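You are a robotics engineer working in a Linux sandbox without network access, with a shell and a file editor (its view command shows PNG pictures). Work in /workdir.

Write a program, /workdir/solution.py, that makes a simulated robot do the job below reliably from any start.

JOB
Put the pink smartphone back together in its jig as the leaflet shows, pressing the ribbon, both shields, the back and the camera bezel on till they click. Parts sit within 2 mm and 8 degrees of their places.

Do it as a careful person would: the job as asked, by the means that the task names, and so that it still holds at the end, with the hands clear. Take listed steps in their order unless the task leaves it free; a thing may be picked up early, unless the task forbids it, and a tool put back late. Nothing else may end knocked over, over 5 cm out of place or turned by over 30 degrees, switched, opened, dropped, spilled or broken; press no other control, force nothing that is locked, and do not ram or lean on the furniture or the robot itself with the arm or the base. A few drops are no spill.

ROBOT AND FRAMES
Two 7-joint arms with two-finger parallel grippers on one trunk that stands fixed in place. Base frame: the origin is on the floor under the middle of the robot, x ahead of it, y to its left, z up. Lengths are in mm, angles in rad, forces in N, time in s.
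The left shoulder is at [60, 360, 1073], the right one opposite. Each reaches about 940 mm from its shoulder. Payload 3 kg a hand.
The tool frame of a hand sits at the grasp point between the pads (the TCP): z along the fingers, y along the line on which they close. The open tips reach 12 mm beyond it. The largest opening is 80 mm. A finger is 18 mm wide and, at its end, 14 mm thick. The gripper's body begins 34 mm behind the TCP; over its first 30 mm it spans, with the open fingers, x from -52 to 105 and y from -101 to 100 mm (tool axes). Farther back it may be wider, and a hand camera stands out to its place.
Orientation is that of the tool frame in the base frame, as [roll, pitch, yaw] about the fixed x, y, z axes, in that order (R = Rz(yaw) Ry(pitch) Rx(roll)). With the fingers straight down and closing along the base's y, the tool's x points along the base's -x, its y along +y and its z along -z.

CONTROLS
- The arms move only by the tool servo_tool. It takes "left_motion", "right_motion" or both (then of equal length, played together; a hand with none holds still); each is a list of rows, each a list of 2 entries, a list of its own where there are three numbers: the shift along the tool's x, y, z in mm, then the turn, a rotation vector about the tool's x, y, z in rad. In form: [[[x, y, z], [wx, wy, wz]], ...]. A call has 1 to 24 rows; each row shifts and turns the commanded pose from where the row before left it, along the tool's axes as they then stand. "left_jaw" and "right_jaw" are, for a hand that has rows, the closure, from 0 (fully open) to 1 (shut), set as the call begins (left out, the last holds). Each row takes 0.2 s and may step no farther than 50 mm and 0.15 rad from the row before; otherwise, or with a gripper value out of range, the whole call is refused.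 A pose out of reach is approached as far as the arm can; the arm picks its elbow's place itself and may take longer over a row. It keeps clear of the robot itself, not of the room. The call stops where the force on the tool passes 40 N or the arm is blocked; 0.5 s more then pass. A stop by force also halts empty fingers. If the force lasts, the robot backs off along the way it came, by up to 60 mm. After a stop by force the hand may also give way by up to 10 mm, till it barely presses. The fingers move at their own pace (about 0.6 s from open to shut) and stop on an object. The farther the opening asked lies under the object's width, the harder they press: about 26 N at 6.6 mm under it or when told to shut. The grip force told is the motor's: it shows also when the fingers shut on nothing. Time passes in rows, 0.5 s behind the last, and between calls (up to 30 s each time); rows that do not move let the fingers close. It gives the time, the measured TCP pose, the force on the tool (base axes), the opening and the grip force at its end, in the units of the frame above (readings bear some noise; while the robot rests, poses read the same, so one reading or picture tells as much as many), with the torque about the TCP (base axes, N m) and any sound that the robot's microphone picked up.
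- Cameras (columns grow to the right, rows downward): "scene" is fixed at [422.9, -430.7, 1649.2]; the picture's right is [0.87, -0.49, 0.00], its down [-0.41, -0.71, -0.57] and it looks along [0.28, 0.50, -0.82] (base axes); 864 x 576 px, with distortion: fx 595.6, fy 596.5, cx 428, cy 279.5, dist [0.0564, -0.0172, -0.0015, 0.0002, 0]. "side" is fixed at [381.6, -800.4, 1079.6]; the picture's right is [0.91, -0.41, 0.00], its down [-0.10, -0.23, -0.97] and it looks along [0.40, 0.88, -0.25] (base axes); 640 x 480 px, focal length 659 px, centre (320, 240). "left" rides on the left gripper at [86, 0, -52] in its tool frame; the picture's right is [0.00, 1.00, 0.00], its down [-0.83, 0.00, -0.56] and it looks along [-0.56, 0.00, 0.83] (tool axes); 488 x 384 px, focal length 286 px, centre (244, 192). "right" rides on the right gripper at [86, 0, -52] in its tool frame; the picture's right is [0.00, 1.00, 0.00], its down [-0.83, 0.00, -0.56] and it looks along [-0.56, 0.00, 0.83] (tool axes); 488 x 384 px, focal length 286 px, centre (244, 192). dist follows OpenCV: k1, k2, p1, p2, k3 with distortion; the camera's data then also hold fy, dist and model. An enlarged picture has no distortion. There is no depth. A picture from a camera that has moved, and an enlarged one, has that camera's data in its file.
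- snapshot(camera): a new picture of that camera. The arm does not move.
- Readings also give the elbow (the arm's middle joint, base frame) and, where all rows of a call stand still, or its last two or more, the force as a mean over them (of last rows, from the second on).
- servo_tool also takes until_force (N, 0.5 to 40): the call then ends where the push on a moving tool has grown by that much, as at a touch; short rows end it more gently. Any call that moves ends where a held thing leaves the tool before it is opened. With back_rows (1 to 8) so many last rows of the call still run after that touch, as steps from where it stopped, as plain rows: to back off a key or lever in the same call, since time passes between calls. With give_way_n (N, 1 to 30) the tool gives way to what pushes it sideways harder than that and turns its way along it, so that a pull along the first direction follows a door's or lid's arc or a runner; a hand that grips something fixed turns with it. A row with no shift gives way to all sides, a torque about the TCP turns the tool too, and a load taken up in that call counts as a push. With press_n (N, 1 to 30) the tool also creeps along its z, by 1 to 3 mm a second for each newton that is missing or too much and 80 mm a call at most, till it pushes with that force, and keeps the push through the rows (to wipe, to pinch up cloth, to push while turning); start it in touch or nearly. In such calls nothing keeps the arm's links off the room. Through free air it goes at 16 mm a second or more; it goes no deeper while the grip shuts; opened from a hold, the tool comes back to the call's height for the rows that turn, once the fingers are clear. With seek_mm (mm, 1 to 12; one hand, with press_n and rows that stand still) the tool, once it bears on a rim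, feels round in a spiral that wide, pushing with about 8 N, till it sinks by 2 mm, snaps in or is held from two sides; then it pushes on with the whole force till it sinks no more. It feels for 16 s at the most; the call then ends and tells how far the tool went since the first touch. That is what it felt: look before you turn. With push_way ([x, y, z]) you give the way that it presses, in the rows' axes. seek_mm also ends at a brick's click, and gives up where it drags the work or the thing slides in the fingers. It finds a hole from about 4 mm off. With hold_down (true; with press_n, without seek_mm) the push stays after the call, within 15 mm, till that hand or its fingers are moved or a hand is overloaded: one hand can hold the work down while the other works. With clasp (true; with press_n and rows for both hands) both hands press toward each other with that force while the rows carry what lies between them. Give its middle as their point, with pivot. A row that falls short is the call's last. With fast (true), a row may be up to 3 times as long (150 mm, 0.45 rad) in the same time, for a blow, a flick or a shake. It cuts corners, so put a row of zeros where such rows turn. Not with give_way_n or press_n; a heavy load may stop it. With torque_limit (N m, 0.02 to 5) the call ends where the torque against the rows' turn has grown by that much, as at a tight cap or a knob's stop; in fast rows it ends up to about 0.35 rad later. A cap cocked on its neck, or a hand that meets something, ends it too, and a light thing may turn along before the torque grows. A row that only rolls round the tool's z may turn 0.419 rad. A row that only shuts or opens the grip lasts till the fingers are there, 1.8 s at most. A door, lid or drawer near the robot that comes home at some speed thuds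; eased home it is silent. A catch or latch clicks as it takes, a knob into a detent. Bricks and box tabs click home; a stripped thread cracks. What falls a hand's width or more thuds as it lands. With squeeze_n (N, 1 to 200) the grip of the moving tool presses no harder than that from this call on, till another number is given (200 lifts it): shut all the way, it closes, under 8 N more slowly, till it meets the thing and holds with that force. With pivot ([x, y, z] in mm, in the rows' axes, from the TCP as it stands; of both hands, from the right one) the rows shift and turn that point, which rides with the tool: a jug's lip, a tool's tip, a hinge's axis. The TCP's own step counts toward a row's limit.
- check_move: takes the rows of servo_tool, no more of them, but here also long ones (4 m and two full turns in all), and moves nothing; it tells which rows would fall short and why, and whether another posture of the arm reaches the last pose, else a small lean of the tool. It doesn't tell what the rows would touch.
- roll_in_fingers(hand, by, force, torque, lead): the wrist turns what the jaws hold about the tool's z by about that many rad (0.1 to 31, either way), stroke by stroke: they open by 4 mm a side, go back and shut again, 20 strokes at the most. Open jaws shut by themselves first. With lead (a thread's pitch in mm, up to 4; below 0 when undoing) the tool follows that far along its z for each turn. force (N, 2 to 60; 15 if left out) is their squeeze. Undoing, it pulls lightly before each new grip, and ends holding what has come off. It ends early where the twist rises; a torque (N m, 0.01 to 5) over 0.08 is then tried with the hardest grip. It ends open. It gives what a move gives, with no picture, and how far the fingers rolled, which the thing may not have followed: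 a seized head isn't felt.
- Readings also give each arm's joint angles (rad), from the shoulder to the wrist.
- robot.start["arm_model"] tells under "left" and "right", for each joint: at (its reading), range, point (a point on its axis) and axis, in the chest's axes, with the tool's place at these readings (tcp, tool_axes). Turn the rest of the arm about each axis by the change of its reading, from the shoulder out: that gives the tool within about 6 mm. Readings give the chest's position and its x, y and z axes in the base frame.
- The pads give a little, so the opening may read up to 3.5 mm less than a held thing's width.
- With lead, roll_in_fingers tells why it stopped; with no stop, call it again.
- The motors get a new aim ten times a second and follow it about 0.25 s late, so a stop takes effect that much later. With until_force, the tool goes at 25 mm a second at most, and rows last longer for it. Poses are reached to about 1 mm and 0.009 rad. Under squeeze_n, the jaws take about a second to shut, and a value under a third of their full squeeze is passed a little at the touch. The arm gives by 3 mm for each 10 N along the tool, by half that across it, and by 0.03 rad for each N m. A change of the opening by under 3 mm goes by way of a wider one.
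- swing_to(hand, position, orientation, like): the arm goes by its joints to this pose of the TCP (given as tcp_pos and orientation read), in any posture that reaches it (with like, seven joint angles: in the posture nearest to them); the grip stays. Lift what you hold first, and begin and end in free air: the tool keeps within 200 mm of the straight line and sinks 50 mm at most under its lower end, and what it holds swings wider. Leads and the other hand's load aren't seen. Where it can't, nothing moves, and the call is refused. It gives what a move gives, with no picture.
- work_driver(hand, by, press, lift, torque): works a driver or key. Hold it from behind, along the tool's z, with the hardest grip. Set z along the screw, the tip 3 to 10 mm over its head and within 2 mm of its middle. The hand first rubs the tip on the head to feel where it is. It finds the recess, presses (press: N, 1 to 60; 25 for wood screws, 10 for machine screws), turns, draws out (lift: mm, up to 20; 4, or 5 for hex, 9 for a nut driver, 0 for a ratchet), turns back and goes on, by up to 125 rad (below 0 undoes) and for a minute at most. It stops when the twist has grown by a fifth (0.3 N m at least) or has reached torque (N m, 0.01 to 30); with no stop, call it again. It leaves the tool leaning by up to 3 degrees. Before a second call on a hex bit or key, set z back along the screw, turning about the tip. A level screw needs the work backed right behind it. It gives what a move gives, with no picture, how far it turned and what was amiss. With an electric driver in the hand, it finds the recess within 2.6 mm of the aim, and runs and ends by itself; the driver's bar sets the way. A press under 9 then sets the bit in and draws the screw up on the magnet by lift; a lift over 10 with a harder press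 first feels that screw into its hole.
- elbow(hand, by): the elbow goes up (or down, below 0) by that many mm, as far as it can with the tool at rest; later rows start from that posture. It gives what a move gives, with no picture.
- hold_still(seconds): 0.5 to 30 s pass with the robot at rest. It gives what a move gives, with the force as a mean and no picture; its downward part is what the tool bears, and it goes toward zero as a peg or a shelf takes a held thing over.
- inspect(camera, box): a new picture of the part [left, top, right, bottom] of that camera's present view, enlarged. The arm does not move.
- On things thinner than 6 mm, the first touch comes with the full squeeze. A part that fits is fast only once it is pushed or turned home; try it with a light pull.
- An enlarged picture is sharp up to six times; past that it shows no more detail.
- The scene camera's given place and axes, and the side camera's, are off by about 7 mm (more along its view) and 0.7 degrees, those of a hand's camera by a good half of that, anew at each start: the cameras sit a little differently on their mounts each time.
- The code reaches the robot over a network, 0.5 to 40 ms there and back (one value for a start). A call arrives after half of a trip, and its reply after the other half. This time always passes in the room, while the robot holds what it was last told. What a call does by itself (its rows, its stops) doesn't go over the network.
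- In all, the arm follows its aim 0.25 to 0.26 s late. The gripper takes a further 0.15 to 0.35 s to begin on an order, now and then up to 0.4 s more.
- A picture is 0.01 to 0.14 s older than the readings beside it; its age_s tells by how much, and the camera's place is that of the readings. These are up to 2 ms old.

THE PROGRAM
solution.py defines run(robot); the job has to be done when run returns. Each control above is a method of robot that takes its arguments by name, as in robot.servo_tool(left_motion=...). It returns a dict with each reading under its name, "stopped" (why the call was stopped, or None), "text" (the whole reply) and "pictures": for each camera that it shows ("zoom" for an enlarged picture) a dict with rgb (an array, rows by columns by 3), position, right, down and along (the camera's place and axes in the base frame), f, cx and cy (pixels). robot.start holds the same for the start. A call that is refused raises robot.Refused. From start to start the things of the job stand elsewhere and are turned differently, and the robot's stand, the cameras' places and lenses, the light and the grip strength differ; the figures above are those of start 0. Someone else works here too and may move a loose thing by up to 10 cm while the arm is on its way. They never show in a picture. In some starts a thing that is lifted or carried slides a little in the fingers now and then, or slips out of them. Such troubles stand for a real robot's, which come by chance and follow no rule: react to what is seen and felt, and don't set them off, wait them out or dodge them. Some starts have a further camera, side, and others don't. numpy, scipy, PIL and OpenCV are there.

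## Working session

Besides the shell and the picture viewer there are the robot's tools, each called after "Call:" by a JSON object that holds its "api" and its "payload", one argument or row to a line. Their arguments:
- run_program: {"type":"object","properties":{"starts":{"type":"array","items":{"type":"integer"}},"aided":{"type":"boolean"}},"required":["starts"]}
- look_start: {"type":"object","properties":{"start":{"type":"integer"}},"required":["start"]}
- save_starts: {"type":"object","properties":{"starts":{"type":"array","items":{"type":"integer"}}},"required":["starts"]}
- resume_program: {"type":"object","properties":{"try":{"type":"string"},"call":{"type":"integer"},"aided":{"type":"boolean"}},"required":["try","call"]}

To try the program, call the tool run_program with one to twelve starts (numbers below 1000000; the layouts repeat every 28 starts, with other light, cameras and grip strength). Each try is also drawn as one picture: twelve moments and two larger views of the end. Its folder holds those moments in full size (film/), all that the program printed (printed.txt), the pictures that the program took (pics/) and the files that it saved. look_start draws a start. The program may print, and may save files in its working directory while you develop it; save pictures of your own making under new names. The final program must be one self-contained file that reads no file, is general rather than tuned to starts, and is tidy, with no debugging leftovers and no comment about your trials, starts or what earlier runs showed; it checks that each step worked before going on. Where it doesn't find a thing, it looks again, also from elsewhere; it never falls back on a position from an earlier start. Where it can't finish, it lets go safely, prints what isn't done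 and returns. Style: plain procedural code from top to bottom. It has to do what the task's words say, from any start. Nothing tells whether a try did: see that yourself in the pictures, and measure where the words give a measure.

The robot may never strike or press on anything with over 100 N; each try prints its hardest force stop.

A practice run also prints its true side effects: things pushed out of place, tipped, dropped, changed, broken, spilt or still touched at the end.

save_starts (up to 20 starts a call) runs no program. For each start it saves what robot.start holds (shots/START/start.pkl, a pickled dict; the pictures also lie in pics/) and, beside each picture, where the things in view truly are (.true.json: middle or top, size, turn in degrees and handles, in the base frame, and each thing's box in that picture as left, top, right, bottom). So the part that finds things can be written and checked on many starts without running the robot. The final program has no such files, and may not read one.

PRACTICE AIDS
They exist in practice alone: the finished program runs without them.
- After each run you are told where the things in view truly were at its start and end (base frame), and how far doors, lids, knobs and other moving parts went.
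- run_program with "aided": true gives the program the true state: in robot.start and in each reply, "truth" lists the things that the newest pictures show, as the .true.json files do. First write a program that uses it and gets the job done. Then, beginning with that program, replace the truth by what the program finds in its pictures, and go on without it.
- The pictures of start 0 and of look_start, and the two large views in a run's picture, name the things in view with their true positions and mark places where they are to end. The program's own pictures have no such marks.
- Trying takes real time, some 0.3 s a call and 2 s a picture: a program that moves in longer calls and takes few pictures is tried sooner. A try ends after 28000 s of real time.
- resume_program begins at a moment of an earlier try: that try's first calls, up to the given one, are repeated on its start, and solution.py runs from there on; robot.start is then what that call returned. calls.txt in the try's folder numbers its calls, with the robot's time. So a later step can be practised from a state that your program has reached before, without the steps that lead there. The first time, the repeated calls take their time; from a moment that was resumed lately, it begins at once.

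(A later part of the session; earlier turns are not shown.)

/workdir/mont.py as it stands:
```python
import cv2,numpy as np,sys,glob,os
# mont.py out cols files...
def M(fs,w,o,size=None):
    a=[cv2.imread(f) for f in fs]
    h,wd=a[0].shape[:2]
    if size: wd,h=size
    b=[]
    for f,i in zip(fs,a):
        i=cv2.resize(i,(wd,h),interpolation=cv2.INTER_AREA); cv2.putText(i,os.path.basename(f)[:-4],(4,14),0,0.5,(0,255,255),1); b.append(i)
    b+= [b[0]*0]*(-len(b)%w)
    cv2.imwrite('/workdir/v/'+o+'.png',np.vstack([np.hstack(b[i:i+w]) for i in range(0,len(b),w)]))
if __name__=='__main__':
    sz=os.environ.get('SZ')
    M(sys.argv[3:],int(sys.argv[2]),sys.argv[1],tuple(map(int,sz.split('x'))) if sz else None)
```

Call:
{"api": "run_program", "payload": {
  "starts": [90,92,100,101,102,103,104,105,106,107,108,109]
}}

```text
start 90: the program ran to its end; ended at 867 s after 604 calls; force stops 0; side effects: none; picture: runs/066_start90/film.png
truly, at the start (base frame, mm): blue logic board middle [837.0, 245.0, 754.0], turned -82.0 degrees; green socket board middle [845.0, 182.0, 754.0], turned -82.0 degrees; loudspeaker module middle [853.0, 128.0, 755.0], turned -82.0 degrees; large silver camera middle [775.0, 243.0, 756.0], turned -82.0 degrees; gold wide camera middle [782.0, 185.0, 756.0], turned -82.0 degrees; red earpiece middle [719.0, 235.0, 755.0], turned -82.0 degrees; coin motor middle [727.0, 178.0, 755.0], turned -82.0 degrees; silver flat battery middle [817.0, -253.0, 755.0], turned -90.0 degrees; orange ribbon strip middle [803.0, -329.0, 753.0], turned -90.0 degrees; steel upper shield middle [723.0, -253.0, 755.0], turned -90.0 degrees; black lower shield middle [681.0, -317.0, 755.0], turned -90.0 degrees; pink back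 shell middle [769.0, -413.0, 756.0], turned -90.0 degrees; camera bezel middle [735.0, 120.0, 754.0], turned -82.0 degrees; white sorting board middle [782.0, 185.0, 746.0], turned -82.0 degrees; teal sorting board middle [759.0, -331.0, 748.0], turned -90.0 degrees
truly, at the end (base frame, mm): blue logic board middle [851.0, -30.0, 758.0], turned -90.0 degrees; green socket board middle [758.0, -21.0, 758.0], turned -90.0 degrees; loudspeaker module middle [759.0, -42.0, 759.0], turned -90.0 degrees; large silver camera middle [871.0, -1.0, 760.0], turned -90.0 degrees; gold wide camera middle [856.0, -1.0, 760.0], turned -90.0 degrees; small black camera middle [874.0, -41.0, 759.0], turned -90.0 degrees; red earpiece middle [874.0, -23.0, 759.0], turned -90.0 degrees; coin motor middle [758.0, 0.0, 759.0], turned -90.0 degrees; silver flat battery middle [802.0, -22.0, 759.0], turned -90.0 degrees; orange ribbon strip middle [801.0, -22.0, 762.0], turned -90.0 degrees; steel upper shield middle [723.0, -253.0, 755.0], turned -90.0 degrees; black lower shield middle [681.0, -317.0, 755.0], turned -90.0 degrees; pink back shell middle [769.0, -413.0, 756.0], turned -90.0 degrees; camera bezel middle [735.0, 120.0, 754.0], turned -82.0 degrees; teal sorting board middle [759.0, -331.0, 748.0], turned -90.0 degrees; white sorting board middle [782.0, 185.0, 746.0], turned -82.0 degrees
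Not done: the socket board is not to be found; the socket board is not fitted; the lower shield is not fitted; the upper shield is not fitted; the back is not fitted; the bezel is not fitted
calls 604 pics 181 silver:stopped in row 3 (left ha review batter:nudge ribbon:nudge ribbon:pop ribbon:nudge ribbon:nudge ribbon:pop ribbon:nudge unwind socket:find unwind unwind unwind unwind unwind unwind

start 92: the program ran to its end; ended at 999 s after 733 calls; force stops 0; side effects: none; picture: runs/066_start92/film.png
truly, at the start (base frame, mm): blue logic board middle [830.0, 302.0, 754.0], turned -76.0 degrees; green socket board middle [845.0, 240.0, 754.0], turned -76.0 degrees; loudspeaker module middle [858.0, 188.0, 755.0], turned -76.0 degrees; large silver camera middle [768.0, 293.0, 756.0], turned -76.0 degrees; gold wide camera middle [782.0, 237.0, 756.0], turned -76.0 degrees; small black camera middle [796.0, 180.0, 755.0], turned -76.0 degrees; red earpiece middle [714.0, 280.0, 755.0], turned -76.0 degrees; coin motor middle [728.0, 223.0, 755.0], turned -76.0 degrees; silver flat battery middle [854.0, -236.0, 755.0], turned -82.0 degrees; orange ribbon strip middle [850.0, -313.0, 753.0], turned -82.0 degrees; steel upper shield middle [761.0, -249.0, 755.0], turned -82.0 degrees; black lower shield middle [728.0, -318.0, 755.0], turned -82.0 degrees; pink back shell middle [828.0, -401.0, 756.0], turned -82.0 degrees; camera bezel middle [742.0, 167.0, 754.0], turned -76.0 degrees; teal sorting board middle [807.0, -321.0, 748.0], turned -82.0 degrees; pink phone chassis middle [765.0, -20.0, 757.0], turned -90.0 degrees
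truly, at the end (base frame, mm): blue logic board middle [801.0, -30.0, 758.0], turned -90.0 degrees; green socket board middle [708.0, -20.0, 758.0], turned -90.0 degrees; loudspeaker module middle [709.0, -42.0, 759.0], turned -90.0 degrees; large silver camera middle [821.0, -1.0, 760.0], turned -90.0 degrees; gold wide camera middle [806.0, -1.0, 760.0], turned -90.0 degrees; red earpiece middle [824.0, -23.0, 759.0], turned -90.0 degrees; silver flat battery middle [752.0, -22.0, 759.0], turned -90.0 degrees; orange ribbon strip middle [751.0, -22.0, 761.0], turned -89.0 degrees; steel upper shield middle [807.0, -30.0, 761.0], turned -90.0 degrees; black lower shield middle [708.0, -22.0, 761.0], turned -90.0 degrees; pink back shell middle [764.0, -22.0, 761.0], turned -90.0 degrees; camera bezel middle [814.0, -1.0, 764.0], turned -90.0 degrees; white sorting board middle [782.0, 237.0, 746.0], turned -76.0 degrees; teal sorting board middle [807.0, -321.0, 748.0], turned -82.0 degrees
The phone is together.
calls 733 pics 215 logic :stopped in row 12 (left h logic :find review review ribbon:nudge review lower :find lower :nudge lower :find review unwind

start 100: the program ran to its end; ended at 1078 s after 803 calls; force stops 0; side effects: none; picture: runs/066_start100/film.png
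truly, at the start (base frame, mm): blue logic board middle [804.0, 318.0, 754.0], turned -91.0 degrees; green socket board middle [803.0, 254.0, 754.0], turned -91.0 degrees; loudspeaker module middle [802.0, 200.0, 755.0], turned -91.0 degrees; large silver camera middle [742.0, 325.0, 756.0], turned -91.0 degrees; gold wide camera middle [741.0, 267.0, 756.0], turned -91.0 degrees; red earpiece middle [686.0, 326.0, 755.0], turned -91.0 degrees; coin motor middle [685.0, 268.0, 755.0], turned -91.0 degrees; silver flat battery middle [854.0, -214.0, 755.0], turned -113.0 degrees; orange ribbon strip middle [811.0, -279.0, 753.0], turned -113.0 degrees; steel upper shield middle [767.0, -178.0, 755.0], turned -113.0 degrees; black lower shield middle [704.0, -220.0, 755.0], turned -113.0 degrees; pink back shell middle [747.0, -343.0, 756.0], turned -113.0 degrees; camera bezel middle [684.0, 210.0, 754.0], turned -91.0 degrees; teal sorting board middle [770.0, -264.0, 748.0], turned -113.0 degrees; white sorting board middle [741.0, 267.0, 746.0], turned -91.0 degrees; pink phone chassis middle [765.0, 30.0, 757.0], turned -90.0 degrees
truly, at the end (base frame, mm): blue logic board middle [800.0, 23.0, 758.0], turned -90.0 degrees; green socket board middle [707.0, 33.0, 758.0], turned -90.0 degrees; loudspeaker module middle [707.0, 11.0, 759.0], turned -90.0 degrees; large silver camera middle [819.0, 52.0, 760.0], turned -90.0 degrees; gold wide camera middle [804.0, 52.0, 760.0], turned -90.0 degrees; red earpiece middle [823.0, 30.0, 759.0], turned -90.0 degrees; coin motor middle [707.0, 54.0, 759.0], turned -90.0 degrees; silver flat battery middle [750.0, 32.0, 759.0], turned -90.0 degrees; orange ribbon strip middle [750.0, 31.0, 761.0], turned -88.0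 degrees; steel upper shield middle [806.0, 24.0, 761.0], turned -89.0 degrees; black lower shield middle [707.0, 31.0, 761.0], turned -90.0 degrees; pink back shell middle [763.0, 31.0, 761.0], turned -90.0 degrees; camera bezel middle [813.0, 52.0, 764.0], turned -90.0 degrees; white sorting board middle [741.0, 267.0, 746.0], turned -91.0 degrees; teal sorting board middle [770.0, -264.0, 748.0], turned -113.0 degrees
The phone is together.
calls 803 pics 220 earpie:nudge review ribbon:nudge ribbon:pop ribbon:nudge review lower :find lower :find review

start 101: the program ran to its end; ended at 1020 s after 739 calls; force stops 0; side effects: none; picture: runs/066_start101/film.png
truly, at the start (base frame, mm): blue logic board middle [795.0, 317.0, 754.0], turned -94.0 degrees; green socket board middle [791.0, 254.0, 754.0], turned -94.0 degrees; loudspeaker module middle [787.0, 200.0, 755.0], turned -94.0 degrees; large silver camera middle [734.0, 328.0, 756.0], turned -94.0 degrees; gold wide camera middle [730.0, 270.0, 756.0], turned -94.0 degrees; small black camera middle [726.0, 212.0, 755.0], turned -94.0 degrees; red earpiece middle [678.0, 332.0, 755.0], turned -94.0 degrees; coin motor middle [674.0, 274.0, 755.0], turned -94.0 degrees; silver flat battery middle [820.0, -132.0, 755.0], turned -69.0 degrees; orange ribbon strip middle [834.0, -208.0, 753.0], turned -69.0 degrees; steel upper shield middle [732.0, -165.0, 755.0], turned -69.0 degrees; black lower shield middle [715.0, -240.0, 755.0], turned -69.0 degrees; pink back shell middle [832.0, -298.0, 756.0], turned -69.0 degrees; camera bezel middle [670.0, 216.0, 754.0], turned -94.0 degrees; white sorting board middle [730.0, 270.0, 746.0], turned -94.0 degrees; teal sorting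 board middle [793.0, -225.0, 748.0], turned -69.0 degrees
truly, at the end (base frame, mm): blue logic board middle [851.0, 22.0, 758.0], turned -90.0 degrees; green socket board middle [758.0, 31.0, 758.0], turned -90.0 degrees; loudspeaker module middle [758.0, 9.0, 759.0], turned -90.0 degrees; large silver camera middle [870.0, 50.0, 760.0], turned -90.0 degrees; gold wide camera middle [855.0, 50.0, 760.0], turned -90.0 degrees; small black camera middle [873.0, 10.0, 759.0], turned -90.0 degrees; red earpiece middle [874.0, 29.0, 759.0], turned -90.0 degrees; coin motor middle [758.0, 52.0, 759.0], turned -91.0 degrees; silver flat battery middle [801.0, 30.0, 759.0], turned -90.0 degrees; orange ribbon strip middle [801.0, 29.0, 761.0], turned -90.0 degrees; steel upper shield middle [857.0, 21.0, 761.0], turned -90.0 degrees; black lower shield middle [758.0, 29.0, 761.0], turned -91.0 degrees; pink back shell middle [814.0, 29.0, 761.0], turned -90.0 degrees; camera bezel middle [864.0, 51.0, 764.0], turned -90.0 degrees; white sorting board middle [730.0, 270.0, 746.0], turned -94.0 degrees; teal sorting board middle [793.0, -225.0, 748.0], turned -69.0 degrees
The phone is together.
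calls 739 pics 184 unwind loudsp:stopped in row 4 (left ha coin m:nudge review batter:nudge ribbon:nudge ribbon:pop ribbon:nudge ribbon:nudge review

start 102: the program ran to its end; ended at 790 s after 522 calls; force stops 0; side effects: none; picture: runs/066_start102/film.png
truly, at the start (base frame, mm): blue logic board middle [793.0, 270.0, 754.0], turned -73.0 degrees; green socket board middle [812.0, 209.0, 754.0], turned -73.0 degrees; loudspeaker module middle [827.0, 157.0, 755.0], turned -73.0 degrees; large silver camera middle [732.0, 258.0, 756.0], turned -73.0 degrees; gold wide camera middle [749.0, 202.0, 756.0], turned -73.0 degrees; red earpiece middle [679.0, 242.0, 755.0], turned -73.0 degrees; coin motor middle [695.0, 186.0, 755.0], turned -73.0 degrees; silver flat battery middle [801.0, -262.0, 755.0], turned -60.0 degrees; orange ribbon strip middle [826.0, -335.0, 753.0], turned -60.0 degrees; steel upper shield middle [719.0, -309.0, 755.0], turned -60.0 degrees; black lower shield middle [715.0, -385.0, 755.0], turned -60.0 degrees; pink back shell middle [839.0, -425.0, 756.0], turned -60.0 degrees; camera bezel middle [712.0, 131.0, 754.0], turned -73.0 degrees; white sorting board middle [749.0, 202.0, 746.0], turned -73.0 degrees; pink phone chassis middle [815.0, -20.0, 757.0], turned -90.0 degrees; aluminium phone jig middle [815.0, -20.0, 749.0], turned -90.0 degrees
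truly, at the end (base frame, mm): blue logic board middle [852.0, -30.0, 758.0], turned -90.0 degrees; green socket board middle [812.0, 209.0, 754.0], turned -73.0 degrees; loudspeaker module middle [827.0, 157.0, 755.0], turned -73.0 degrees; large silver camera middle [871.0, -1.0, 760.0], turned -90.0 degrees; gold wide camera middle [856.0, -1.0, 760.0], turned -90.0 degrees; red earpiece middle [873.0, -23.0, 760.0], turned -90.0 degrees; coin motor middle [695.0, 186.0, 755.0], turned -73.0 degrees; silver flat battery middle [801.0, -262.0, 755.0], turned -60.0 degrees; orange ribbon strip middle [826.0, -335.0, 753.0], turned -60.0 degrees; steel upper shield middle [719.0, -309.0, 755.0], turned -60.0 degrees; black lower shield middle [715.0, -385.0, 755.0], turned -60.0 degrees; pink back shell middle [839.0, -425.0, 756.0], turned -60.0 degrees; camera bezel middle [712.0, 131.0, 754.0], turned -73.0 degrees; white sorting board middle [749.0, 202.0, 746.0], turned -73.0 degrees; teal sorting board middle [789.0, -358.0, 748.0], turned -60.0 degrees
Not done: the earpiece lies out of reach; the earpiece is not fitted; the black camera is not fitted; the socket board is not fitted; the loudspeaker is not fitted; the coin motor is not fitted; the battery is not fitted; the ribbon is not fitted; the lower shield is not fitted; the upper shield is not fitted; the back is not fitted; the bezel is not fitted
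calls 522 pics 139 unwind earpie:nudge earpie:nudge earpie:nudge earpie:nudge earpie:find earpie:nudge earpie:nudge earpie:nudge earpie:nudge earpie:find earpie:nudge earpie:nudge earpie:nudge earpie:nudge earpie:find earpie:nudge earpie:nudge earpie:find earpie:nudge earpie:nudge earpie:nudge earpie:find unwind

start 103: the program ran to its end; ended at 1408 s after 1039 calls; force stops 0; side effects: none; picture: runs/066_start103/film.png
truly, at the start (base frame, mm): blue logic board middle [835.0, 370.0, 754.0], turned -113.0 degrees; green socket board middle [810.0, 312.0, 754.0], turned -113.0 degrees; loudspeaker module middle [789.0, 262.0, 755.0], turned -113.0 degrees; large silver camera middle [781.0, 400.0, 756.0], turned -113.0 degrees; gold wide camera middle [758.0, 347.0, 756.0], turned -113.0 degrees; red earpiece middle [729.0, 422.0, 755.0], turned -113.0 degrees; coin motor middle [706.0, 369.0, 755.0], turned -113.0 degrees; silver flat battery middle [808.0, -74.0, 755.0], turned -93.0 degrees; orange ribbon strip middle [790.0, -149.0, 753.0], turned -93.0 degrees; steel upper shield middle [715.0, -68.0, 755.0], turned -93.0 degrees; black lower shield middle [669.0, -129.0, 755.0], turned -93.0 degrees; pink back shell middle [751.0, -231.0, 756.0], turned -93.0 degrees; camera bezel middle [683.0, 316.0, 754.0], turned -113.0 degrees; teal sorting board middle [746.0, -148.0, 748.0], turned -93.0 degrees; white sorting board middle [758.0, 347.0, 746.0], turned -113.0 degrees; pink phone chassis middle [765.0, 80.0, 757.0], turned -90.0 degrees
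truly, at the end (base frame, mm): blue logic board middle [800.0, 70.0, 758.0], turned -91.0 degrees; green socket board middle [707.0, 82.0, 758.0], turned -91.0 degrees; loudspeaker module middle [707.0, 60.0, 759.0], turned -91.0 degrees; large silver camera middle [819.0, 99.0, 760.0], turned -91.0 degrees; gold wide camera middle [804.0, 99.0, 760.0], turned -91.0 degrees; red earpiece middle [823.0, 77.0, 759.0], turned -91.0 degrees; coin motor middle [707.0, 102.0, 759.0], turned -93.0 degrees; silver flat battery middle [750.0, 79.0, 759.0], turned -91.0 degrees; orange ribbon strip middle [750.0, 79.0, 761.0], turned -92.0 degrees; steel upper shield middle [806.0, 70.0, 761.0], turned -91.0 degrees; black lower shield middle [707.0, 80.0, 761.0], turned -91.0 degrees; pink back shell middle [763.0, 79.0, 761.0], turned -91.0 degrees; camera bezel middle [813.0, 99.0, 764.0], turned -92.0 degrees; white sorting board middle [758.0, 347.0, 746.0], turned -113.0 degrees; teal sorting board middle [746.0, -148.0, 748.0], turned -93.0 degrees
The phone is together.
calls 1039 pics 301 review ribbon:nudge ribbon:pop ribbon:nudge ribbon:nudge ribbon:nudge unwind socket:find socket:nudge socket:nudge socket:nudge review lower :find lower :find lower :find lower :find lower :find review

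start 104: the program ran to its end; ended at 810 s after 564 calls; force stops 0; side effects: none; picture: runs/066_start104/film.png
truly, at the start (base frame, mm): blue logic board middle [817.0, 482.0, 754.0], turned -80.0 degrees; green socket board middle [828.0, 419.0, 754.0], turned -80.0 degrees; loudspeaker module middle [837.0, 365.0, 755.0], turned -80.0 degrees; large silver camera middle [755.0, 477.0, 756.0], turned -80.0 degrees; gold wide camera middle [765.0, 420.0, 756.0], turned -80.0 degrees; small black camera middle [775.0, 363.0, 755.0], turned -80.0 degrees; red earpiece middle [700.0, 467.0, 755.0], turned -80.0 degrees; coin motor middle [710.0, 410.0, 755.0], turned -80.0 degrees; silver flat battery middle [786.0, -94.0, 755.0], turned -100.0 degrees; orange ribbon strip middle [759.0, -166.0, 753.0], turned -100.0 degrees; steel upper shield middle [693.0, -78.0, 755.0], turned -100.0 degrees; black lower shield middle [641.0, -134.0, 755.0], turned -100.0 degrees; pink back shell middle [711.0, -243.0, 756.0], turned -100.0 degrees; camera bezel middle [720.0, 353.0, 754.0], turned -80.0 degrees; teal sorting board middle [715.0, -161.0, 748.0], turned -100.0 degrees
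truly, at the end (base frame, mm): blue logic board middle [803.0, 123.0, 758.0], turned -90.0 degrees; green socket board middle [711.0, 132.0, 758.0], turned -90.0 degrees; loudspeaker module middle [711.0, 110.0, 759.0], turned -90.0 degrees; large silver camera middle [823.0, 151.0, 760.0], turned -90.0 degrees; gold wide camera middle [808.0, 151.0, 760.0], turned -90.0 degrees; small black camera middle [826.0, 111.0, 759.0], turned -90.0 degrees; red earpiece middle [826.0, 129.0, 759.0], turned -90.0 degrees; coin motor middle [710.0, 153.0, 759.0], turned -90.0 degrees; silver flat battery middle [754.0, 131.0, 759.0], turned -90.0 degrees; orange ribbon strip middle [753.0, 131.0, 762.0], turned -90.0 degrees; steel upper shield middle [693.0, -78.0, 755.0], turned -100.0 degrees; black lower shield middle [641.0, -134.0, 755.0], turned -100.0 degrees; pink back shell middle [711.0, -243.0, 756.0], turned -100.0 degrees; camera bezel middle [720.0, 353.0, 754.0], turned -80.0 degrees; teal sorting board middle [715.0, -161.0, 748.0], turned -100.0 degrees; white sorting board middle [765.0, 420.0, 746.0], turned -80.0 degrees
Not done: the socket board is not to be found; the socket board is not fitted; the lower shield is not fitted; the upper shield is not fitted; the back is not fitted; the bezel is not fitted
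calls 564 pics 181 review ribbon:nudge ribbon:nudge ribbon:pop ribbon:nudge ribbon:nudge unwind socket:find

start 105: the program ran to its end; ended at 639 s after 429 calls; force stops 0; side effects: none; picture: runs/066_start105/film.png
truly, at the start (base frame, mm): blue logic board middle [796.0, 315.0, 754.0], turned -100.0 degrees; green socket board middle [784.0, 252.0, 754.0], turned -100.0 degrees; loudspeaker module middle [774.0, 199.0, 755.0], turned -100.0 degrees; large silver camera middle [736.0, 332.0, 756.0], turned -100.0 degrees; gold wide camera middle [725.0, 275.0, 756.0], turned -100.0 degrees; small black camera middle [715.0, 218.0, 755.0], turned -100.0 degrees; red earpiece middle [681.0, 343.0, 755.0], turned -100.0 degrees; coin motor middle [670.0, 285.0, 755.0], turned -100.0 degrees; silver flat battery middle [741.0, -202.0, 755.0], turned -86.0 degrees; orange ribbon strip middle [733.0, -279.0, 753.0], turned -86.0 degrees; steel upper shield middle [647.0, -209.0, 755.0], turned -86.0 degrees; black lower shield middle [610.0, -276.0, 755.0], turned -86.0 degrees; pink back shell middle [705.0, -365.0, 756.0], turned -86.0 degrees; camera bezel middle [660.0, 228.0, 754.0], turned -100.0 degrees; teal sorting board middle [689.0, -284.0, 748.0], turned -86.0 degrees; white sorting board middle [725.0, 275.0, 746.0], turned -100.0 degrees
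truly, at the end (base frame, mm): blue logic board middle [801.0, 22.0, 758.0], turned -91.0 degrees; green socket board middle [708.0, 34.0, 758.0], turned -91.0 degrees; loudspeaker module middle [708.0, 12.0, 759.0], turned -91.0 degrees; large silver camera middle [821.0, 51.0, 760.0], turned -91.0 degrees; gold wide camera middle [806.0, 51.0, 760.0], turned -91.0 degrees; small black camera middle [823.0, 10.0, 759.0], turned -91.0 degrees; red earpiece middle [824.0, 29.0, 759.0], turned -91.0 degrees; coin motor middle [709.0, 55.0, 759.0], turned -92.0 degrees; silver flat battery middle [752.0, 31.0, 759.0], turned -91.0 degrees; orange ribbon strip middle [732.0, -272.0, 751.0], turned 96.0 degrees; steel upper shield middle [647.0, -209.0, 755.0], turned -86.0 degrees; black lower shield middle [610.0, -276.0, 755.0], turned -86.0 degrees; pink back shell middle [705.0, -365.0, 756.0], turned -86.0 degrees; camera bezel middle [660.0, 228.0, 754.0], turned -100.0 degrees; teal sorting board middle [689.0, -284.0, 748.0], turned -86.0 degrees; white sorting board middle [725.0, 275.0, 746.0], turned -100.0 degrees
Not done: the ribbon is not to be found; the ribbon is not fitted; the lower shield is not fitted; the upper shield is not fitted; the back is not fitted; the bezel is not fitted
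calls 429 pics 137 review ribbon:find unwind

start 106: the program ran to its end; ended at 876 s after 632 calls; force stops 0; side effects: none; picture: runs/066_start106/film.png
truly, at the start (base frame, mm): blue logic board middle [841.0, 322.0, 754.0], turned -128.0 degrees; green socket board middle [802.0, 272.0, 754.0], turned -128.0 degrees; loudspeaker module middle [769.0, 229.0, 755.0], turned -128.0 degrees; large silver camera middle [796.0, 365.0, 756.0], turned -128.0 degrees; gold wide camera middle [760.0, 319.0, 756.0], turned -128.0 degrees; red earpiece middle [752.0, 399.0, 755.0], turned -128.0 degrees; coin motor middle [716.0, 353.0, 755.0], turned -128.0 degrees; silver flat battery middle [852.0, -139.0, 755.0], turned -107.0 degrees; orange ribbon strip middle [817.0, -208.0, 753.0], turned -107.0 degrees; steel upper shield middle [763.0, -111.0, 755.0], turned -107.0 degrees; black lower shield middle [704.0, -160.0, 755.0], turned -107.0 degrees; pink back shell middle [759.0, -278.0, 756.0], turned -107.0 degrees; camera bezel middle [681.0, 308.0, 754.0], turned -128.0 degrees; teal sorting board middle [774.0, -196.0, 748.0], turned -107.0 degrees; white sorting board middle [760.0, 319.0, 746.0], turned -128.0 degrees; pink phone chassis middle [765.0, 80.0, 757.0], turned -90.0 degrees
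truly, at the end (base frame, mm): blue logic board middle [802.0, 70.0, 758.0], turned -91.0 degrees; green socket board middle [709.0, 80.0, 758.0], turned -90.0 degrees; loudspeaker module middle [710.0, 58.0, 759.0], turned -91.0 degrees; large silver camera middle [822.0, 98.0, 760.0], turned -91.0 degrees; gold wide camera middle [807.0, 98.0, 760.0], turned -91.0 degrees; red earpiece middle [826.0, 76.0, 759.0], turned -91.0 degrees; coin motor middle [709.0, 101.0, 759.0], turned -90.0 degrees; silver flat battery middle [753.0, 78.0, 759.0], turned -91.0 degrees; orange ribbon strip middle [753.0, 78.0, 761.0], turned -90.0 degrees; steel upper shield middle [809.0, 70.0, 761.0], turned -91.0 degrees; black lower shield middle [710.0, 79.0, 761.0], turned -91.0 degrees; pink back shell middle [765.0, 78.0, 761.0], turned -91.0 degrees; camera bezel middle [816.0, 98.0, 764.0], turned -91.0 degrees; white sorting board middle [760.0, 319.0, 746.0], turned -128.0 degrees; teal sorting board middle [774.0, -196.0, 748.0], turned -107.0 degrees
The phone is together.
calls 632 pics 181 earpie:nudge coin m:nudge review review

start 107: the program ran to its end; ended at 1115 s after 780 calls; force stops 0; side effects: none; picture: runs/066_start107/film.png
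truly, at the start (base frame, mm): blue logic board middle [807.0, 366.0, 754.0], turned -110.0 degrees; green socket board middle [785.0, 306.0, 754.0], turned -110.0 degrees; loudspeaker module middle [766.0, 256.0, 755.0], turned -110.0 degrees; large silver camera middle [751.0, 393.0, 756.0], turned -110.0 degrees; gold wide camera middle [731.0, 339.0, 756.0], turned -110.0 degrees; red earpiece middle [698.0, 413.0, 755.0], turned -110.0 degrees; coin motor middle [678.0, 358.0, 755.0], turned -110.0 degrees; silver flat battery middle [735.0, -130.0, 755.0], turned -70.0 degrees; orange ribbon strip middle [748.0, -206.0, 753.0], turned -70.0 degrees; steel upper shield middle [647.0, -162.0, 755.0], turned -70.0 degrees; black lower shield middle [629.0, -237.0, 755.0], turned -70.0 degrees; pink back shell middle [745.0, -296.0, 756.0], turned -70.0 degrees; camera bezel middle [658.0, 304.0, 754.0], turned -110.0 degrees; teal sorting board middle [707.0, -223.0, 748.0], turned -70.0 degrees; white sorting board middle [731.0, 339.0, 746.0], turned -110.0 degrees; pink phone chassis middle [765.0, 80.0, 757.0], turned -90.0 degrees
truly, at the end (base frame, mm): blue logic board middle [803.0, 73.0, 758.0], turned -90.0 degrees; green socket board middle [710.0, 82.0, 758.0], turned -90.0 degrees; loudspeaker module middle [710.0, 60.0, 759.0], turned -90.0 degrees; large silver camera middle [822.0, 101.0, 760.0], turned -90.0 degrees; gold wide camera middle [807.0, 101.0, 760.0], turned -180.0 degrees; red earpiece middle [826.0, 80.0, 759.0], turned -90.0 degrees; coin motor middle [710.0, 103.0, 759.0], turned -93.0 degrees; silver flat battery middle [753.0, 80.0, 759.0], turned -90.0 degrees; orange ribbon strip middle [753.0, 81.0, 761.0], turned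 -89.0 degrees; steel upper shield middle [809.0, 73.0, 761.0], turned -90.0 degrees; black lower shield middle [710.0, 80.0, 761.0], turned -90.0 degrees; pink back shell middle [765.0, 81.0, 761.0], turned -90.0 degrees; camera bezel middle [815.0, 101.0, 764.0], turned -91.0 degrees; white sorting board middle [731.0, 339.0, 746.0], turned -110.0 degrees; teal sorting board middle [707.0, -223.0, 748.0], turned -70.0 degrees
The phone is together.
calls 780 pics 242 logic :stopped in row 3 (left ha gold c:stopped in row 9 (left ha gold c:find review review ribbon:nudge ribbon:pop ribbon:nudge ribbon:nudge review lower :find lower :find unwind unwind unwind unwind lower :find lower :find review

start 108: the program ran to its end; ended at 874 s after 580 calls; force stops 0; side effects: none; picture: runs/066_start108/film.png
truly, at the start (base frame, mm): blue logic board middle [819.0, 329.0, 754.0], turned -102.0 degrees; green socket board middle [806.0, 267.0, 754.0], turned -102.0 degrees; loudspeaker module middle [794.0, 214.0, 755.0], turned -102.0 degrees; large silver camera middle [759.0, 348.0, 756.0], turned -102.0 degrees; gold wide camera middle [747.0, 291.0, 756.0], turned -102.0 degrees; red earpiece middle [705.0, 360.0, 755.0], turned -102.0 degrees; coin motor middle [693.0, 303.0, 755.0], turned -102.0 degrees; silver flat battery middle [806.0, -239.0, 755.0], turned -84.0 degrees; orange ribbon strip middle [800.0, -316.0, 753.0], turned -84.0 degrees; steel upper shield middle [712.0, -248.0, 755.0], turned -84.0 degrees; black lower shield middle [677.0, -316.0, 755.0], turned -84.0 degrees; pink back shell middle [774.0, -403.0, 756.0], turned -84.0 degrees; camera bezel middle [681.0, 246.0, 754.0], turned -102.0 degrees; white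 sorting board middle [747.0, 291.0, 746.0], turned -102.0 degrees; teal sorting board middle [756.0, -322.0, 748.0], turned -84.0 degrees; pink phone chassis middle [765.0, -20.0, 757.0], turned -90.0 degrees
truly, at the end (base frame, mm): blue logic board middle [801.0, -29.0, 758.0], turned -90.0 degrees; green socket board middle [709.0, -20.0, 758.0], turned -90.0 degrees; loudspeaker module middle [709.0, -42.0, 759.0], turned -90.0 degrees; large silver camera middle [821.0, -1.0, 760.0], turned -90.0 degrees; gold wide camera middle [806.0, -1.0, 760.0], turned -90.0 degrees; small black camera middle [824.0, -42.0, 759.0], turned -90.0 degrees; red earpiece middle [824.0, -23.0, 759.0], turned -90.0 degrees; coin motor middle [708.0, 1.0, 759.0], turned -91.0 degrees; silver flat battery middle [752.0, -21.0, 759.0], turned -90.0 degrees; orange ribbon strip middle [751.0, -22.0, 762.0], turned -91.0 degrees; steel upper shield middle [712.0, -248.0, 755.0], turned -84.0 degrees; black lower shield middle [677.0, -316.0, 755.0], turned -84.0 degrees; pink back shell middle [774.0, -403.0, 756.0], turned -84.0 degrees; camera bezel middle [681.0, 246.0, 754.0], turned -102.0 degrees; white sorting board middle [747.0, 291.0, 746.0], turned -102.0 degrees; teal sorting board middle [756.0, -322.0, 748.0], turned -84.0 degrees
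Not done: the socket board is not to be found; the socket board is not fitted; the lower shield is not fitted; the upper shield is not fitted; the back is not fitted; the bezel is not fitted
calls 580 pics 185 black :nudge socket:nudge review batter:nudge ribbon:nudge ribbon:pop ribbon:nudge ribbon:nudge ribbon:nudge unwind socket:find unwind unwind unwind unwind unwind unwind unwind

start 109: the program ran to its end; ended at 801 s after 526 calls; force stops 0; side effects: none; picture: runs/066_start109/film.png
truly, at the start (base frame, mm): blue logic board middle [775.0, 361.0, 754.0], turned -61.0 degrees; green socket board middle [806.0, 305.0, 754.0], turned -61.0 degrees; loudspeaker module middle [833.0, 258.0, 755.0], turned -61.0 degrees; large silver camera middle [718.0, 336.0, 756.0], turned -61.0 degrees; gold wide camera middle [746.0, 286.0, 756.0], turned -61.0 degrees; small black camera middle [775.0, 235.0, 755.0], turned -61.0 degrees; red earpiece middle [669.0, 309.0, 755.0], turned -61.0 degrees; coin motor middle [698.0, 258.0, 755.0], turned -61.0 degrees; silver flat battery middle [787.0, -212.0, 755.0], turned -62.0 degrees; orange ribbon strip middle [810.0, -286.0, 753.0], turned -62.0 degrees; steel upper shield middle [704.0, -256.0, 755.0], turned -62.0 degrees; black lower shield middle [697.0, -332.0, 755.0], turned -62.0 degrees; pink back shell middle [819.0, -376.0, 756.0], turned -62.0 degrees; camera bezel middle [726.0, 208.0, 754.0], turned -61.0 degrees; teal sorting board middle [772.0, -308.0, 748.0], turned -62.0 degrees; pink phone chassis middle [815.0, -20.0, 757.0], turned -90.0 degrees
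truly, at the end (base frame, mm): blue logic board middle [851.0, -29.0, 758.0], turned -90.0 degrees; green socket board middle [758.0, -19.0, 758.0], turned -90.0 degrees; loudspeaker module middle [758.0, -42.0, 759.0], turned -90.0 degrees; large silver camera middle [870.0, -1.0, 760.0], turned -90.0 degrees; gold wide camera middle [855.0, -1.0, 760.0], turned -90.0 degrees; small black camera middle [873.0, -41.0, 759.0], turned -90.0 degrees; red earpiece middle [874.0, -23.0, 759.0], turned -90.0 degrees; coin motor middle [758.0, 1.0, 759.0], turned -92.0 degrees; silver flat battery middle [801.0, -22.0, 759.0], turned -90.0 degrees; orange ribbon strip middle [801.0, -21.0, 762.0], turned -89.0 degrees; steel upper shield middle [704.0, -256.0, 755.0], turned -62.0 degrees; black lower shield middle [697.0, -332.0, 755.0], turned -62.0 degrees; pink back shell middle [819.0, -376.0, 756.0], turned -62.0 degrees; camera bezel middle [726.0, 208.0, 754.0], turned -61.0 degrees; white sorting board middle [746.0, 286.0, 746.0], turned -61.0 degrees; teal sorting board middle [772.0, -308.0, 748.0], turned -62.0 degrees
Not done: the socket board is not to be found; the socket board is not fitted; the lower shield is not fitted; the upper shield is not fitted; the back is not fitted; the bezel is not fitted
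calls 526 pics 173 socket:nudge review ribbon:nudge ribbon:pop ribbon:nudge ribbon:nudge ribbon:nudge unwind socket:find unwind unwind unwind unwind unwind
```

```bash
cd /workdir && cat > lg.sh <<'EOF'
#!/bin/bash
# usage: lg.sh RUN 'part' N  -> short log from that part on
grep -A${4:-400} "== $2" runs/$1/log.txt | grep -v -e sight_phone -e ' measure ' -e 'settle' -e 'as much as was asked' -e sightings | head -${3:-30} | cut -c1-150
EOF
chmod +x lg.sh; grep -h "seat .* False" runs/066*/log.txt | awk '{print $5,$6,$7}' | sort | uniq -c; ./lg.sh 066_start92 'lower shield' 32; echo; ./lg.sh 066_start100 'lower shield' 22; echo;  ./lg.sh 066_start105 'ribbon' 14
```

```text
      5 earpiece False 
     13 lower shield False
      5 socket board False
 629 c472  == lower shield
 633 c474 ... recognise n144 (<727.6 -318.2 753.3 y7.7> 0.96) None
 635 c477 .. examine (<727.7 -318.1 753.0 y7.8> 60 0.97)
 643 c482 . grasp [-0.71 -0.03 -0.45 | 0.1 0.2 0.1] w 59.70 10.40 0.76
 648 c486 .. sight_held n148  at [3.45 -0.72 6.29 | 0.1 0.1 -0.3] 0.84
 660 c498 .. sight_held n149  at [0.17 -0.15 1.70 | 0.0 0.1 0.1] 0.89
 663 c500 . deliver True
 666 c504 .. inspect_place None
 670 c508 .. inspect_place [-6.66 -0.08 1.48 | 0.5 0.1 -0.2]
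 670 c508 . seat lower shield False
 672 c510 ... recognise n154 (<585.6 -20.9 760.6 y-0.3> 0.97) None
 676 c513 .. examine (<585.5 -20.8 760.5 y-0.1> 60 0.91)
 684 c518 . grasp [0.35 0.00 0.30 | -0.0 0.1 -0.0] w 59.40 10.20 0.88
 688 c522 .. sight_held n158  at [0.19 -1.38 5.16 | -0.0 0.2 -0.0] 0.84
 691 c525 .. sight_held n159  at [-0.10 -0.13 2.05 | -0.0 0.2 -0.1] 0.81
 695 c527 . deliver True
 698 c531 .. inspect_place [-0.69 -0.30 1.16 | -0.6 4.2 -0.4]
 716 c538 .. press None
 720 c542 .. inspect_place [-1.19 -0.91 0.48 | -1.3 4.8 -0.1]
 733 c549 .. nudge None
 737 c553 .. inspect_place None
 743 c559 ... find_phone right <641.2 -20.9 759.0 y-0.2> 126.34
 743 c559 .. inspect_place None
 743 c559 . seat lower shield False
 746 c561 ... recognise n169 (<593.7 -20.7 760.7 y-0.9> 0.97) None
 749 c564 .. examine (<593.6 -20.8 760.4 y-1.0 t4.0> 60 0.96)
 758 c569 . grasp [0.46 -0.05 0.46 | -0.1 -0.3 -0.1] w 59.80 9.40 0.87
 762 c573 .. sight_held n173  at [-0.02 -1.45 7.33 | -0.0 -0.3 -0.1] 0.84
 764 c576 .. sight_held n174  at [0.16 0.10 2.96 | -0.0 -0.2 -0.0] 0.79
 768 c578 . deliver True
 771 c582 .. inspect_place [0.32 0.13 1.56 | 0.4 0.0 -0.3]
 782 c586 .. press None

 726 c553  == lower shield
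 730 c555 ... recognise n146 (<703.9 -220.2 753.9 y-23.3> 0.99) None
 732 c558 .. examine (<703.5 -220.2 753.3 y-23.0> 60 0.97)
 741 c563 . grasp [-0.05 0.07 -0.33 | 0.0 -0.3 0.0] w 59.80 8.40 0.97
 746 c567 .. sight_held n150  at [-1.23 -0.42 6.16 | 0.1 -0.2 0.1] 0.91
 753 c575 .. sight_held n151  at [-0.09 0.31 2.65 | 0.1 -0.2 0.1] 0.86
 760 c583 .. sight_held n152  at [0.09 0.04 2.54 | 0.1 -0.2 0.1] 0.86
 764 c585 . deliver True
 768 c589 ... find_phone right <640.0 31.1 759.2 y0.2> 127.76
 768 c589 .. inspect_place None
 774 c593 ... find_phone right <640.0 31.4 759.2 y0.2> 127.76
 774 c593 .. inspect_place None
 774 c593 . seat lower shield False
 776 c595 ... recognise n157 (<584.3 31.5 762.1 y-0.5 t0.6> 0.99) None
 779 c598 .. examine (<584.0 31.4 760.6 y-0.1> 60 0.93)
 787 c603 . grasp [-0.10 0.06 0.40 | 0.0 0.0 0.0] w 59.70 8.90 0.86
 791 c607 .. sight_held n161  at [0.42 0.37 5.15 | 0.1 -0.0 0.2] 0.88
 796 c613 .. sight_held n162  at [0.00 0.23 2.18 | 0.1 -0.1 0.1] 0.89
 800 c615 . deliver True
 808 c623 .... spot_phone right <639.3 31.1 759.0 y0.0> 127.76
 812 c625 ... find_phone right <639.6 31.3 759.2 y0.1> 127.76
 812 c625 .. inspect_place None

 475 c347  == ribbon
 480 c349 ... recognise n107 (<732.5 -278.7 752.8 y4.3> 1.00) None
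 483 c352 .. examine (<732.5 -278.6 752.5 y4.2> 10 1.00)
 499 c362 . grasp False w 20.00 0.20 1.00
 501 c364 ... recognise n109 (<691.1 -371.9 746.5 y5.3> 0.21) None
 501 c364 .. examine None
 505 c366 .. survey 732.46 -278.58
 510 c368 ... recognise n111 (<732.8 -275.1 752.2 y6.6> 0.44) None
 510 c368 .. examine None
 512 c370 ... recognise n112 (<768.4 -363.2 753.2 y93.7> 0.35) None
 512 c370 .. examine None
 515 c372 ... recognise n113 (<576.6 -205.8 752.9 y94.8> 0.54) None
 515 c372 .. examine None
 520 c374 ... recognise n114 (<781.3 -678.2 752.5 y153.2> 0.13) None
```

```bash
cd /workdir && ./lg.sh 066_start102 'earpiece' 34
```

```text
 231 c150  == earpiece
 237 c152 ... recognise n043 (<678.8 242.1 753.4 y16.8> 0.98) None
 237 c153 .... CM left hand would fall short: row 3, 4 (row 3: the arm is stretched; short by 11.0 mm and 0.017 rad; no clear posture reaches the last
 237 c153 ... reachable <677.9 245.3 767.8 y106.7 t14.3> <750.2 -18.3 771.6 y90.2 t14.3>
 237 c154 .... CM left hand would fall short: row 3, 4 (row 3: the arm is stretched; short by 53.0 mm and 0.052 rad; no clear posture reaches the last
 237 c154 ... reachable <678.7 242.5 768.7 y106.7 t25.8> <750.2 -21.2 772.4 y90.2 t25.8>
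 237 c155 .... CM left hand would fall short: row 3, 4 (row 3: joint 2, 7 at its end (1 is at the shoulder); short by 136.0 mm and 0.157 rad; another 
 237 c155 ... reachable <679.8 239.0 767.8 y-73.2 t14.3> <750.2 -24.8 771.6 y-89.8 t14.3>
 237 c156 .... CM left hand would fall short: row 2, 3, 4 (row 2: joint 2, 7 at its end (1 is at the shoulder); short by 9.0 mm and 0.017 rad; another
 237 c156 ... reachable <679.0 241.8 768.7 y-73.2 t25.8> <750.2 -21.9 772.4 y-89.8 t25.8>
 239 c159 .. examine (<678.4 242.0 753.1 y17.0> 14 1.00)
 247 c164 . grasp [0.05 0.12 -0.89 | 0.0 -0.1 0.0] w 13.50 7.20 1.00
 252 c168 .. sight_held n047  at [0.58 0.58 7.98 | 0.0 0.2 -0.0] 1.00
 256 c173 .. sight_held n048  at [0.27 0.21 4.61 | 0.0 0.2 -0.0] 0.98
 270 c187 .. sight_held n049  at [0.18 -0.13 4.81 | 0.0 0.2 -0.0] 0.98
 273 c189 . deliver True
 277 c193 .. inspect_place [0.52 -0.21 0.95 | 0.0 1.1 3.6]
 291 c198 .. nudge None
 295 c202 .. inspect_place [-1.16 -0.46 1.48 | -7.3 -0.7 0.8]
 310 c208 .. nudge None
 314 c212 .. inspect_place [0.10 -0.30 1.70 | -0.1 10.9 0.0]
 326 c217 .. nudge None
 330 c221 .. inspect_place [0.26 -0.30 1.87 | -0.2 8.6 0.1]
 345 c226 .. nudge None
 349 c230 .. inspect_place [-2.97 -0.37 0.69 | -0.5 16.2 0.2]
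 349 c230 . seat earpiece False
 354 c232 ... recognise n060 (<749.1 -21.0 758.6 y0.3> 0.78) None
 354 c233 .... CM left hand would fall short: row 1, 2, 3, 4 (row 1: the arm is stretched; short by 4.0 mm and 0.105 rad; no clear posture reaches the
 354 c233 ... reachable <749.1 -17.7 773.0 y90.2 t14.2> <750.6 -17.5 771.6 y90.2 t14.3>
 354 c234 .... CM left hand would fall short: row 1, 2, 3, 4 (row 1: the arm is stretched; short by 8.0 mm and 0.314 rad; no clear posture reaches the
 354 c234 ... reachable <749.2 -20.6 773.9 y90.2 t25.7> <750.6 -20.3 772.5 y90.2 t25.8>
 354 c235 .... CM left hand would fall short: row 1, 2, 3, 4 (row 1: joint 2, 7 at its end (1 is at the shoulder); short by 4.0 mm and 0.175 rad; anot
 354 c235 ... reachable <749.2 -24.2 773.0 y-89.7 t14.4> <750.6 -24.0 771.6 y-89.8 t14.3>
 354 c236 .... CM left hand would fall short: row 1, 2, 3, 4 (row 1: joint 2, 7 at its end (1 is at the shoulder); short by 5.0 mm and 0.192 rad; anot
```

```bash
cd /workdir && grep -A40 "== lower shield" runs/066_start100/log.txt | sed -n 12,26p | cut -c1-140; grep -A16 "== ribbon" runs/066_start105/log.txt | sed -n 3,10p | cut -c1-200; R=runs/066_start; SZ=366x288 python3 mont.py a 4 ${R}92/n149*jpg ${R}92/n15[0-1]*jpg ${R}92/n16[0]*jpg ${R}100/n152*jpg ${R}100/n153*jpg ${R}105/n108*jpg ${R}105/n111*jpg ${R}102/n05[0246]*jpg
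```

```text
 753 c575 .. sight_phone n151 [-0.08 -0.07 0.01 | -0.0 0.0 0.0] 0.73
 760 c582 .. settle 7 [0.01 0.15 0.19 | 0.1 -0.2 0.1] 
 760 c583 .. sight_held n152  at [0.09 0.04 2.54 | 0.1 -0.2 0.1] 0.86
 760 c583 .. sight_phone n152 [0.15 0.04 -0.02 | 0.0 -0.0 0.0] 0.72
 764 c585 . deliver True
 765 c587 ... sight_phone n153 [0.00 0.00 0.00 | -0.0 -0.0 -0.0] 0.53
 765 c587 ... sight_phone n153 [0.00 0.00 0.00 | -0.0 -0.0 -0.0] 0.60
 768 c589 .... sight_phone n154 [-0.10 -0.17 -0.02 | -0.0 0.0 0.2] 0.68
 768 c589 ... find_phone right <640.0 31.1 759.2 y0.2> 127.76
 768 c589 .. inspect_place None
 771 c591 ... sight_phone n155 [0.00 0.00 0.00 | 0.0 -0.0 -0.0] 0.41
 771 c591 ... sight_phone n155 [0.00 0.00 0.00 | 0.0 -0.0 -0.0] 0.55
 774 c593 .... sight_phone n156 [-0.03 0.21 0.00 | 0.0 -0.0 0.1] 0.64
 774 c593 ... find_phone right <640.0 31.4 759.2 y0.2> 127.76
 774 c593 .. inspect_place None
 483 c352 ... measure n108 (<732.6 -278.6 752.7 y4.2 t0.6> 1.00)
 483 c352 .. examine (<732.5 -278.6 752.5 y4.2> 10 1.00)
 489 c358 .. settle 5 [0.06 0.57 -0.02 | 0.0 0.0 0.3] 
 499 c362 . grasp False w 20.00 0.20 1.00
 501 c364 ... recognise n109 (<691.1 -371.9 746.5 y5.3> 0.21) None
 501 c364 .. examine None
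 505 c366 .. survey 732.46 -278.58
 505 c366 .. sightings ribbon <732.7 -333.7 752.5 y4.4> <769.8 -360.4 752.5 y92.2> <673.8 -338.3 752.5 y4.4> <740.7 -392.3 752.5 y8.8>
```

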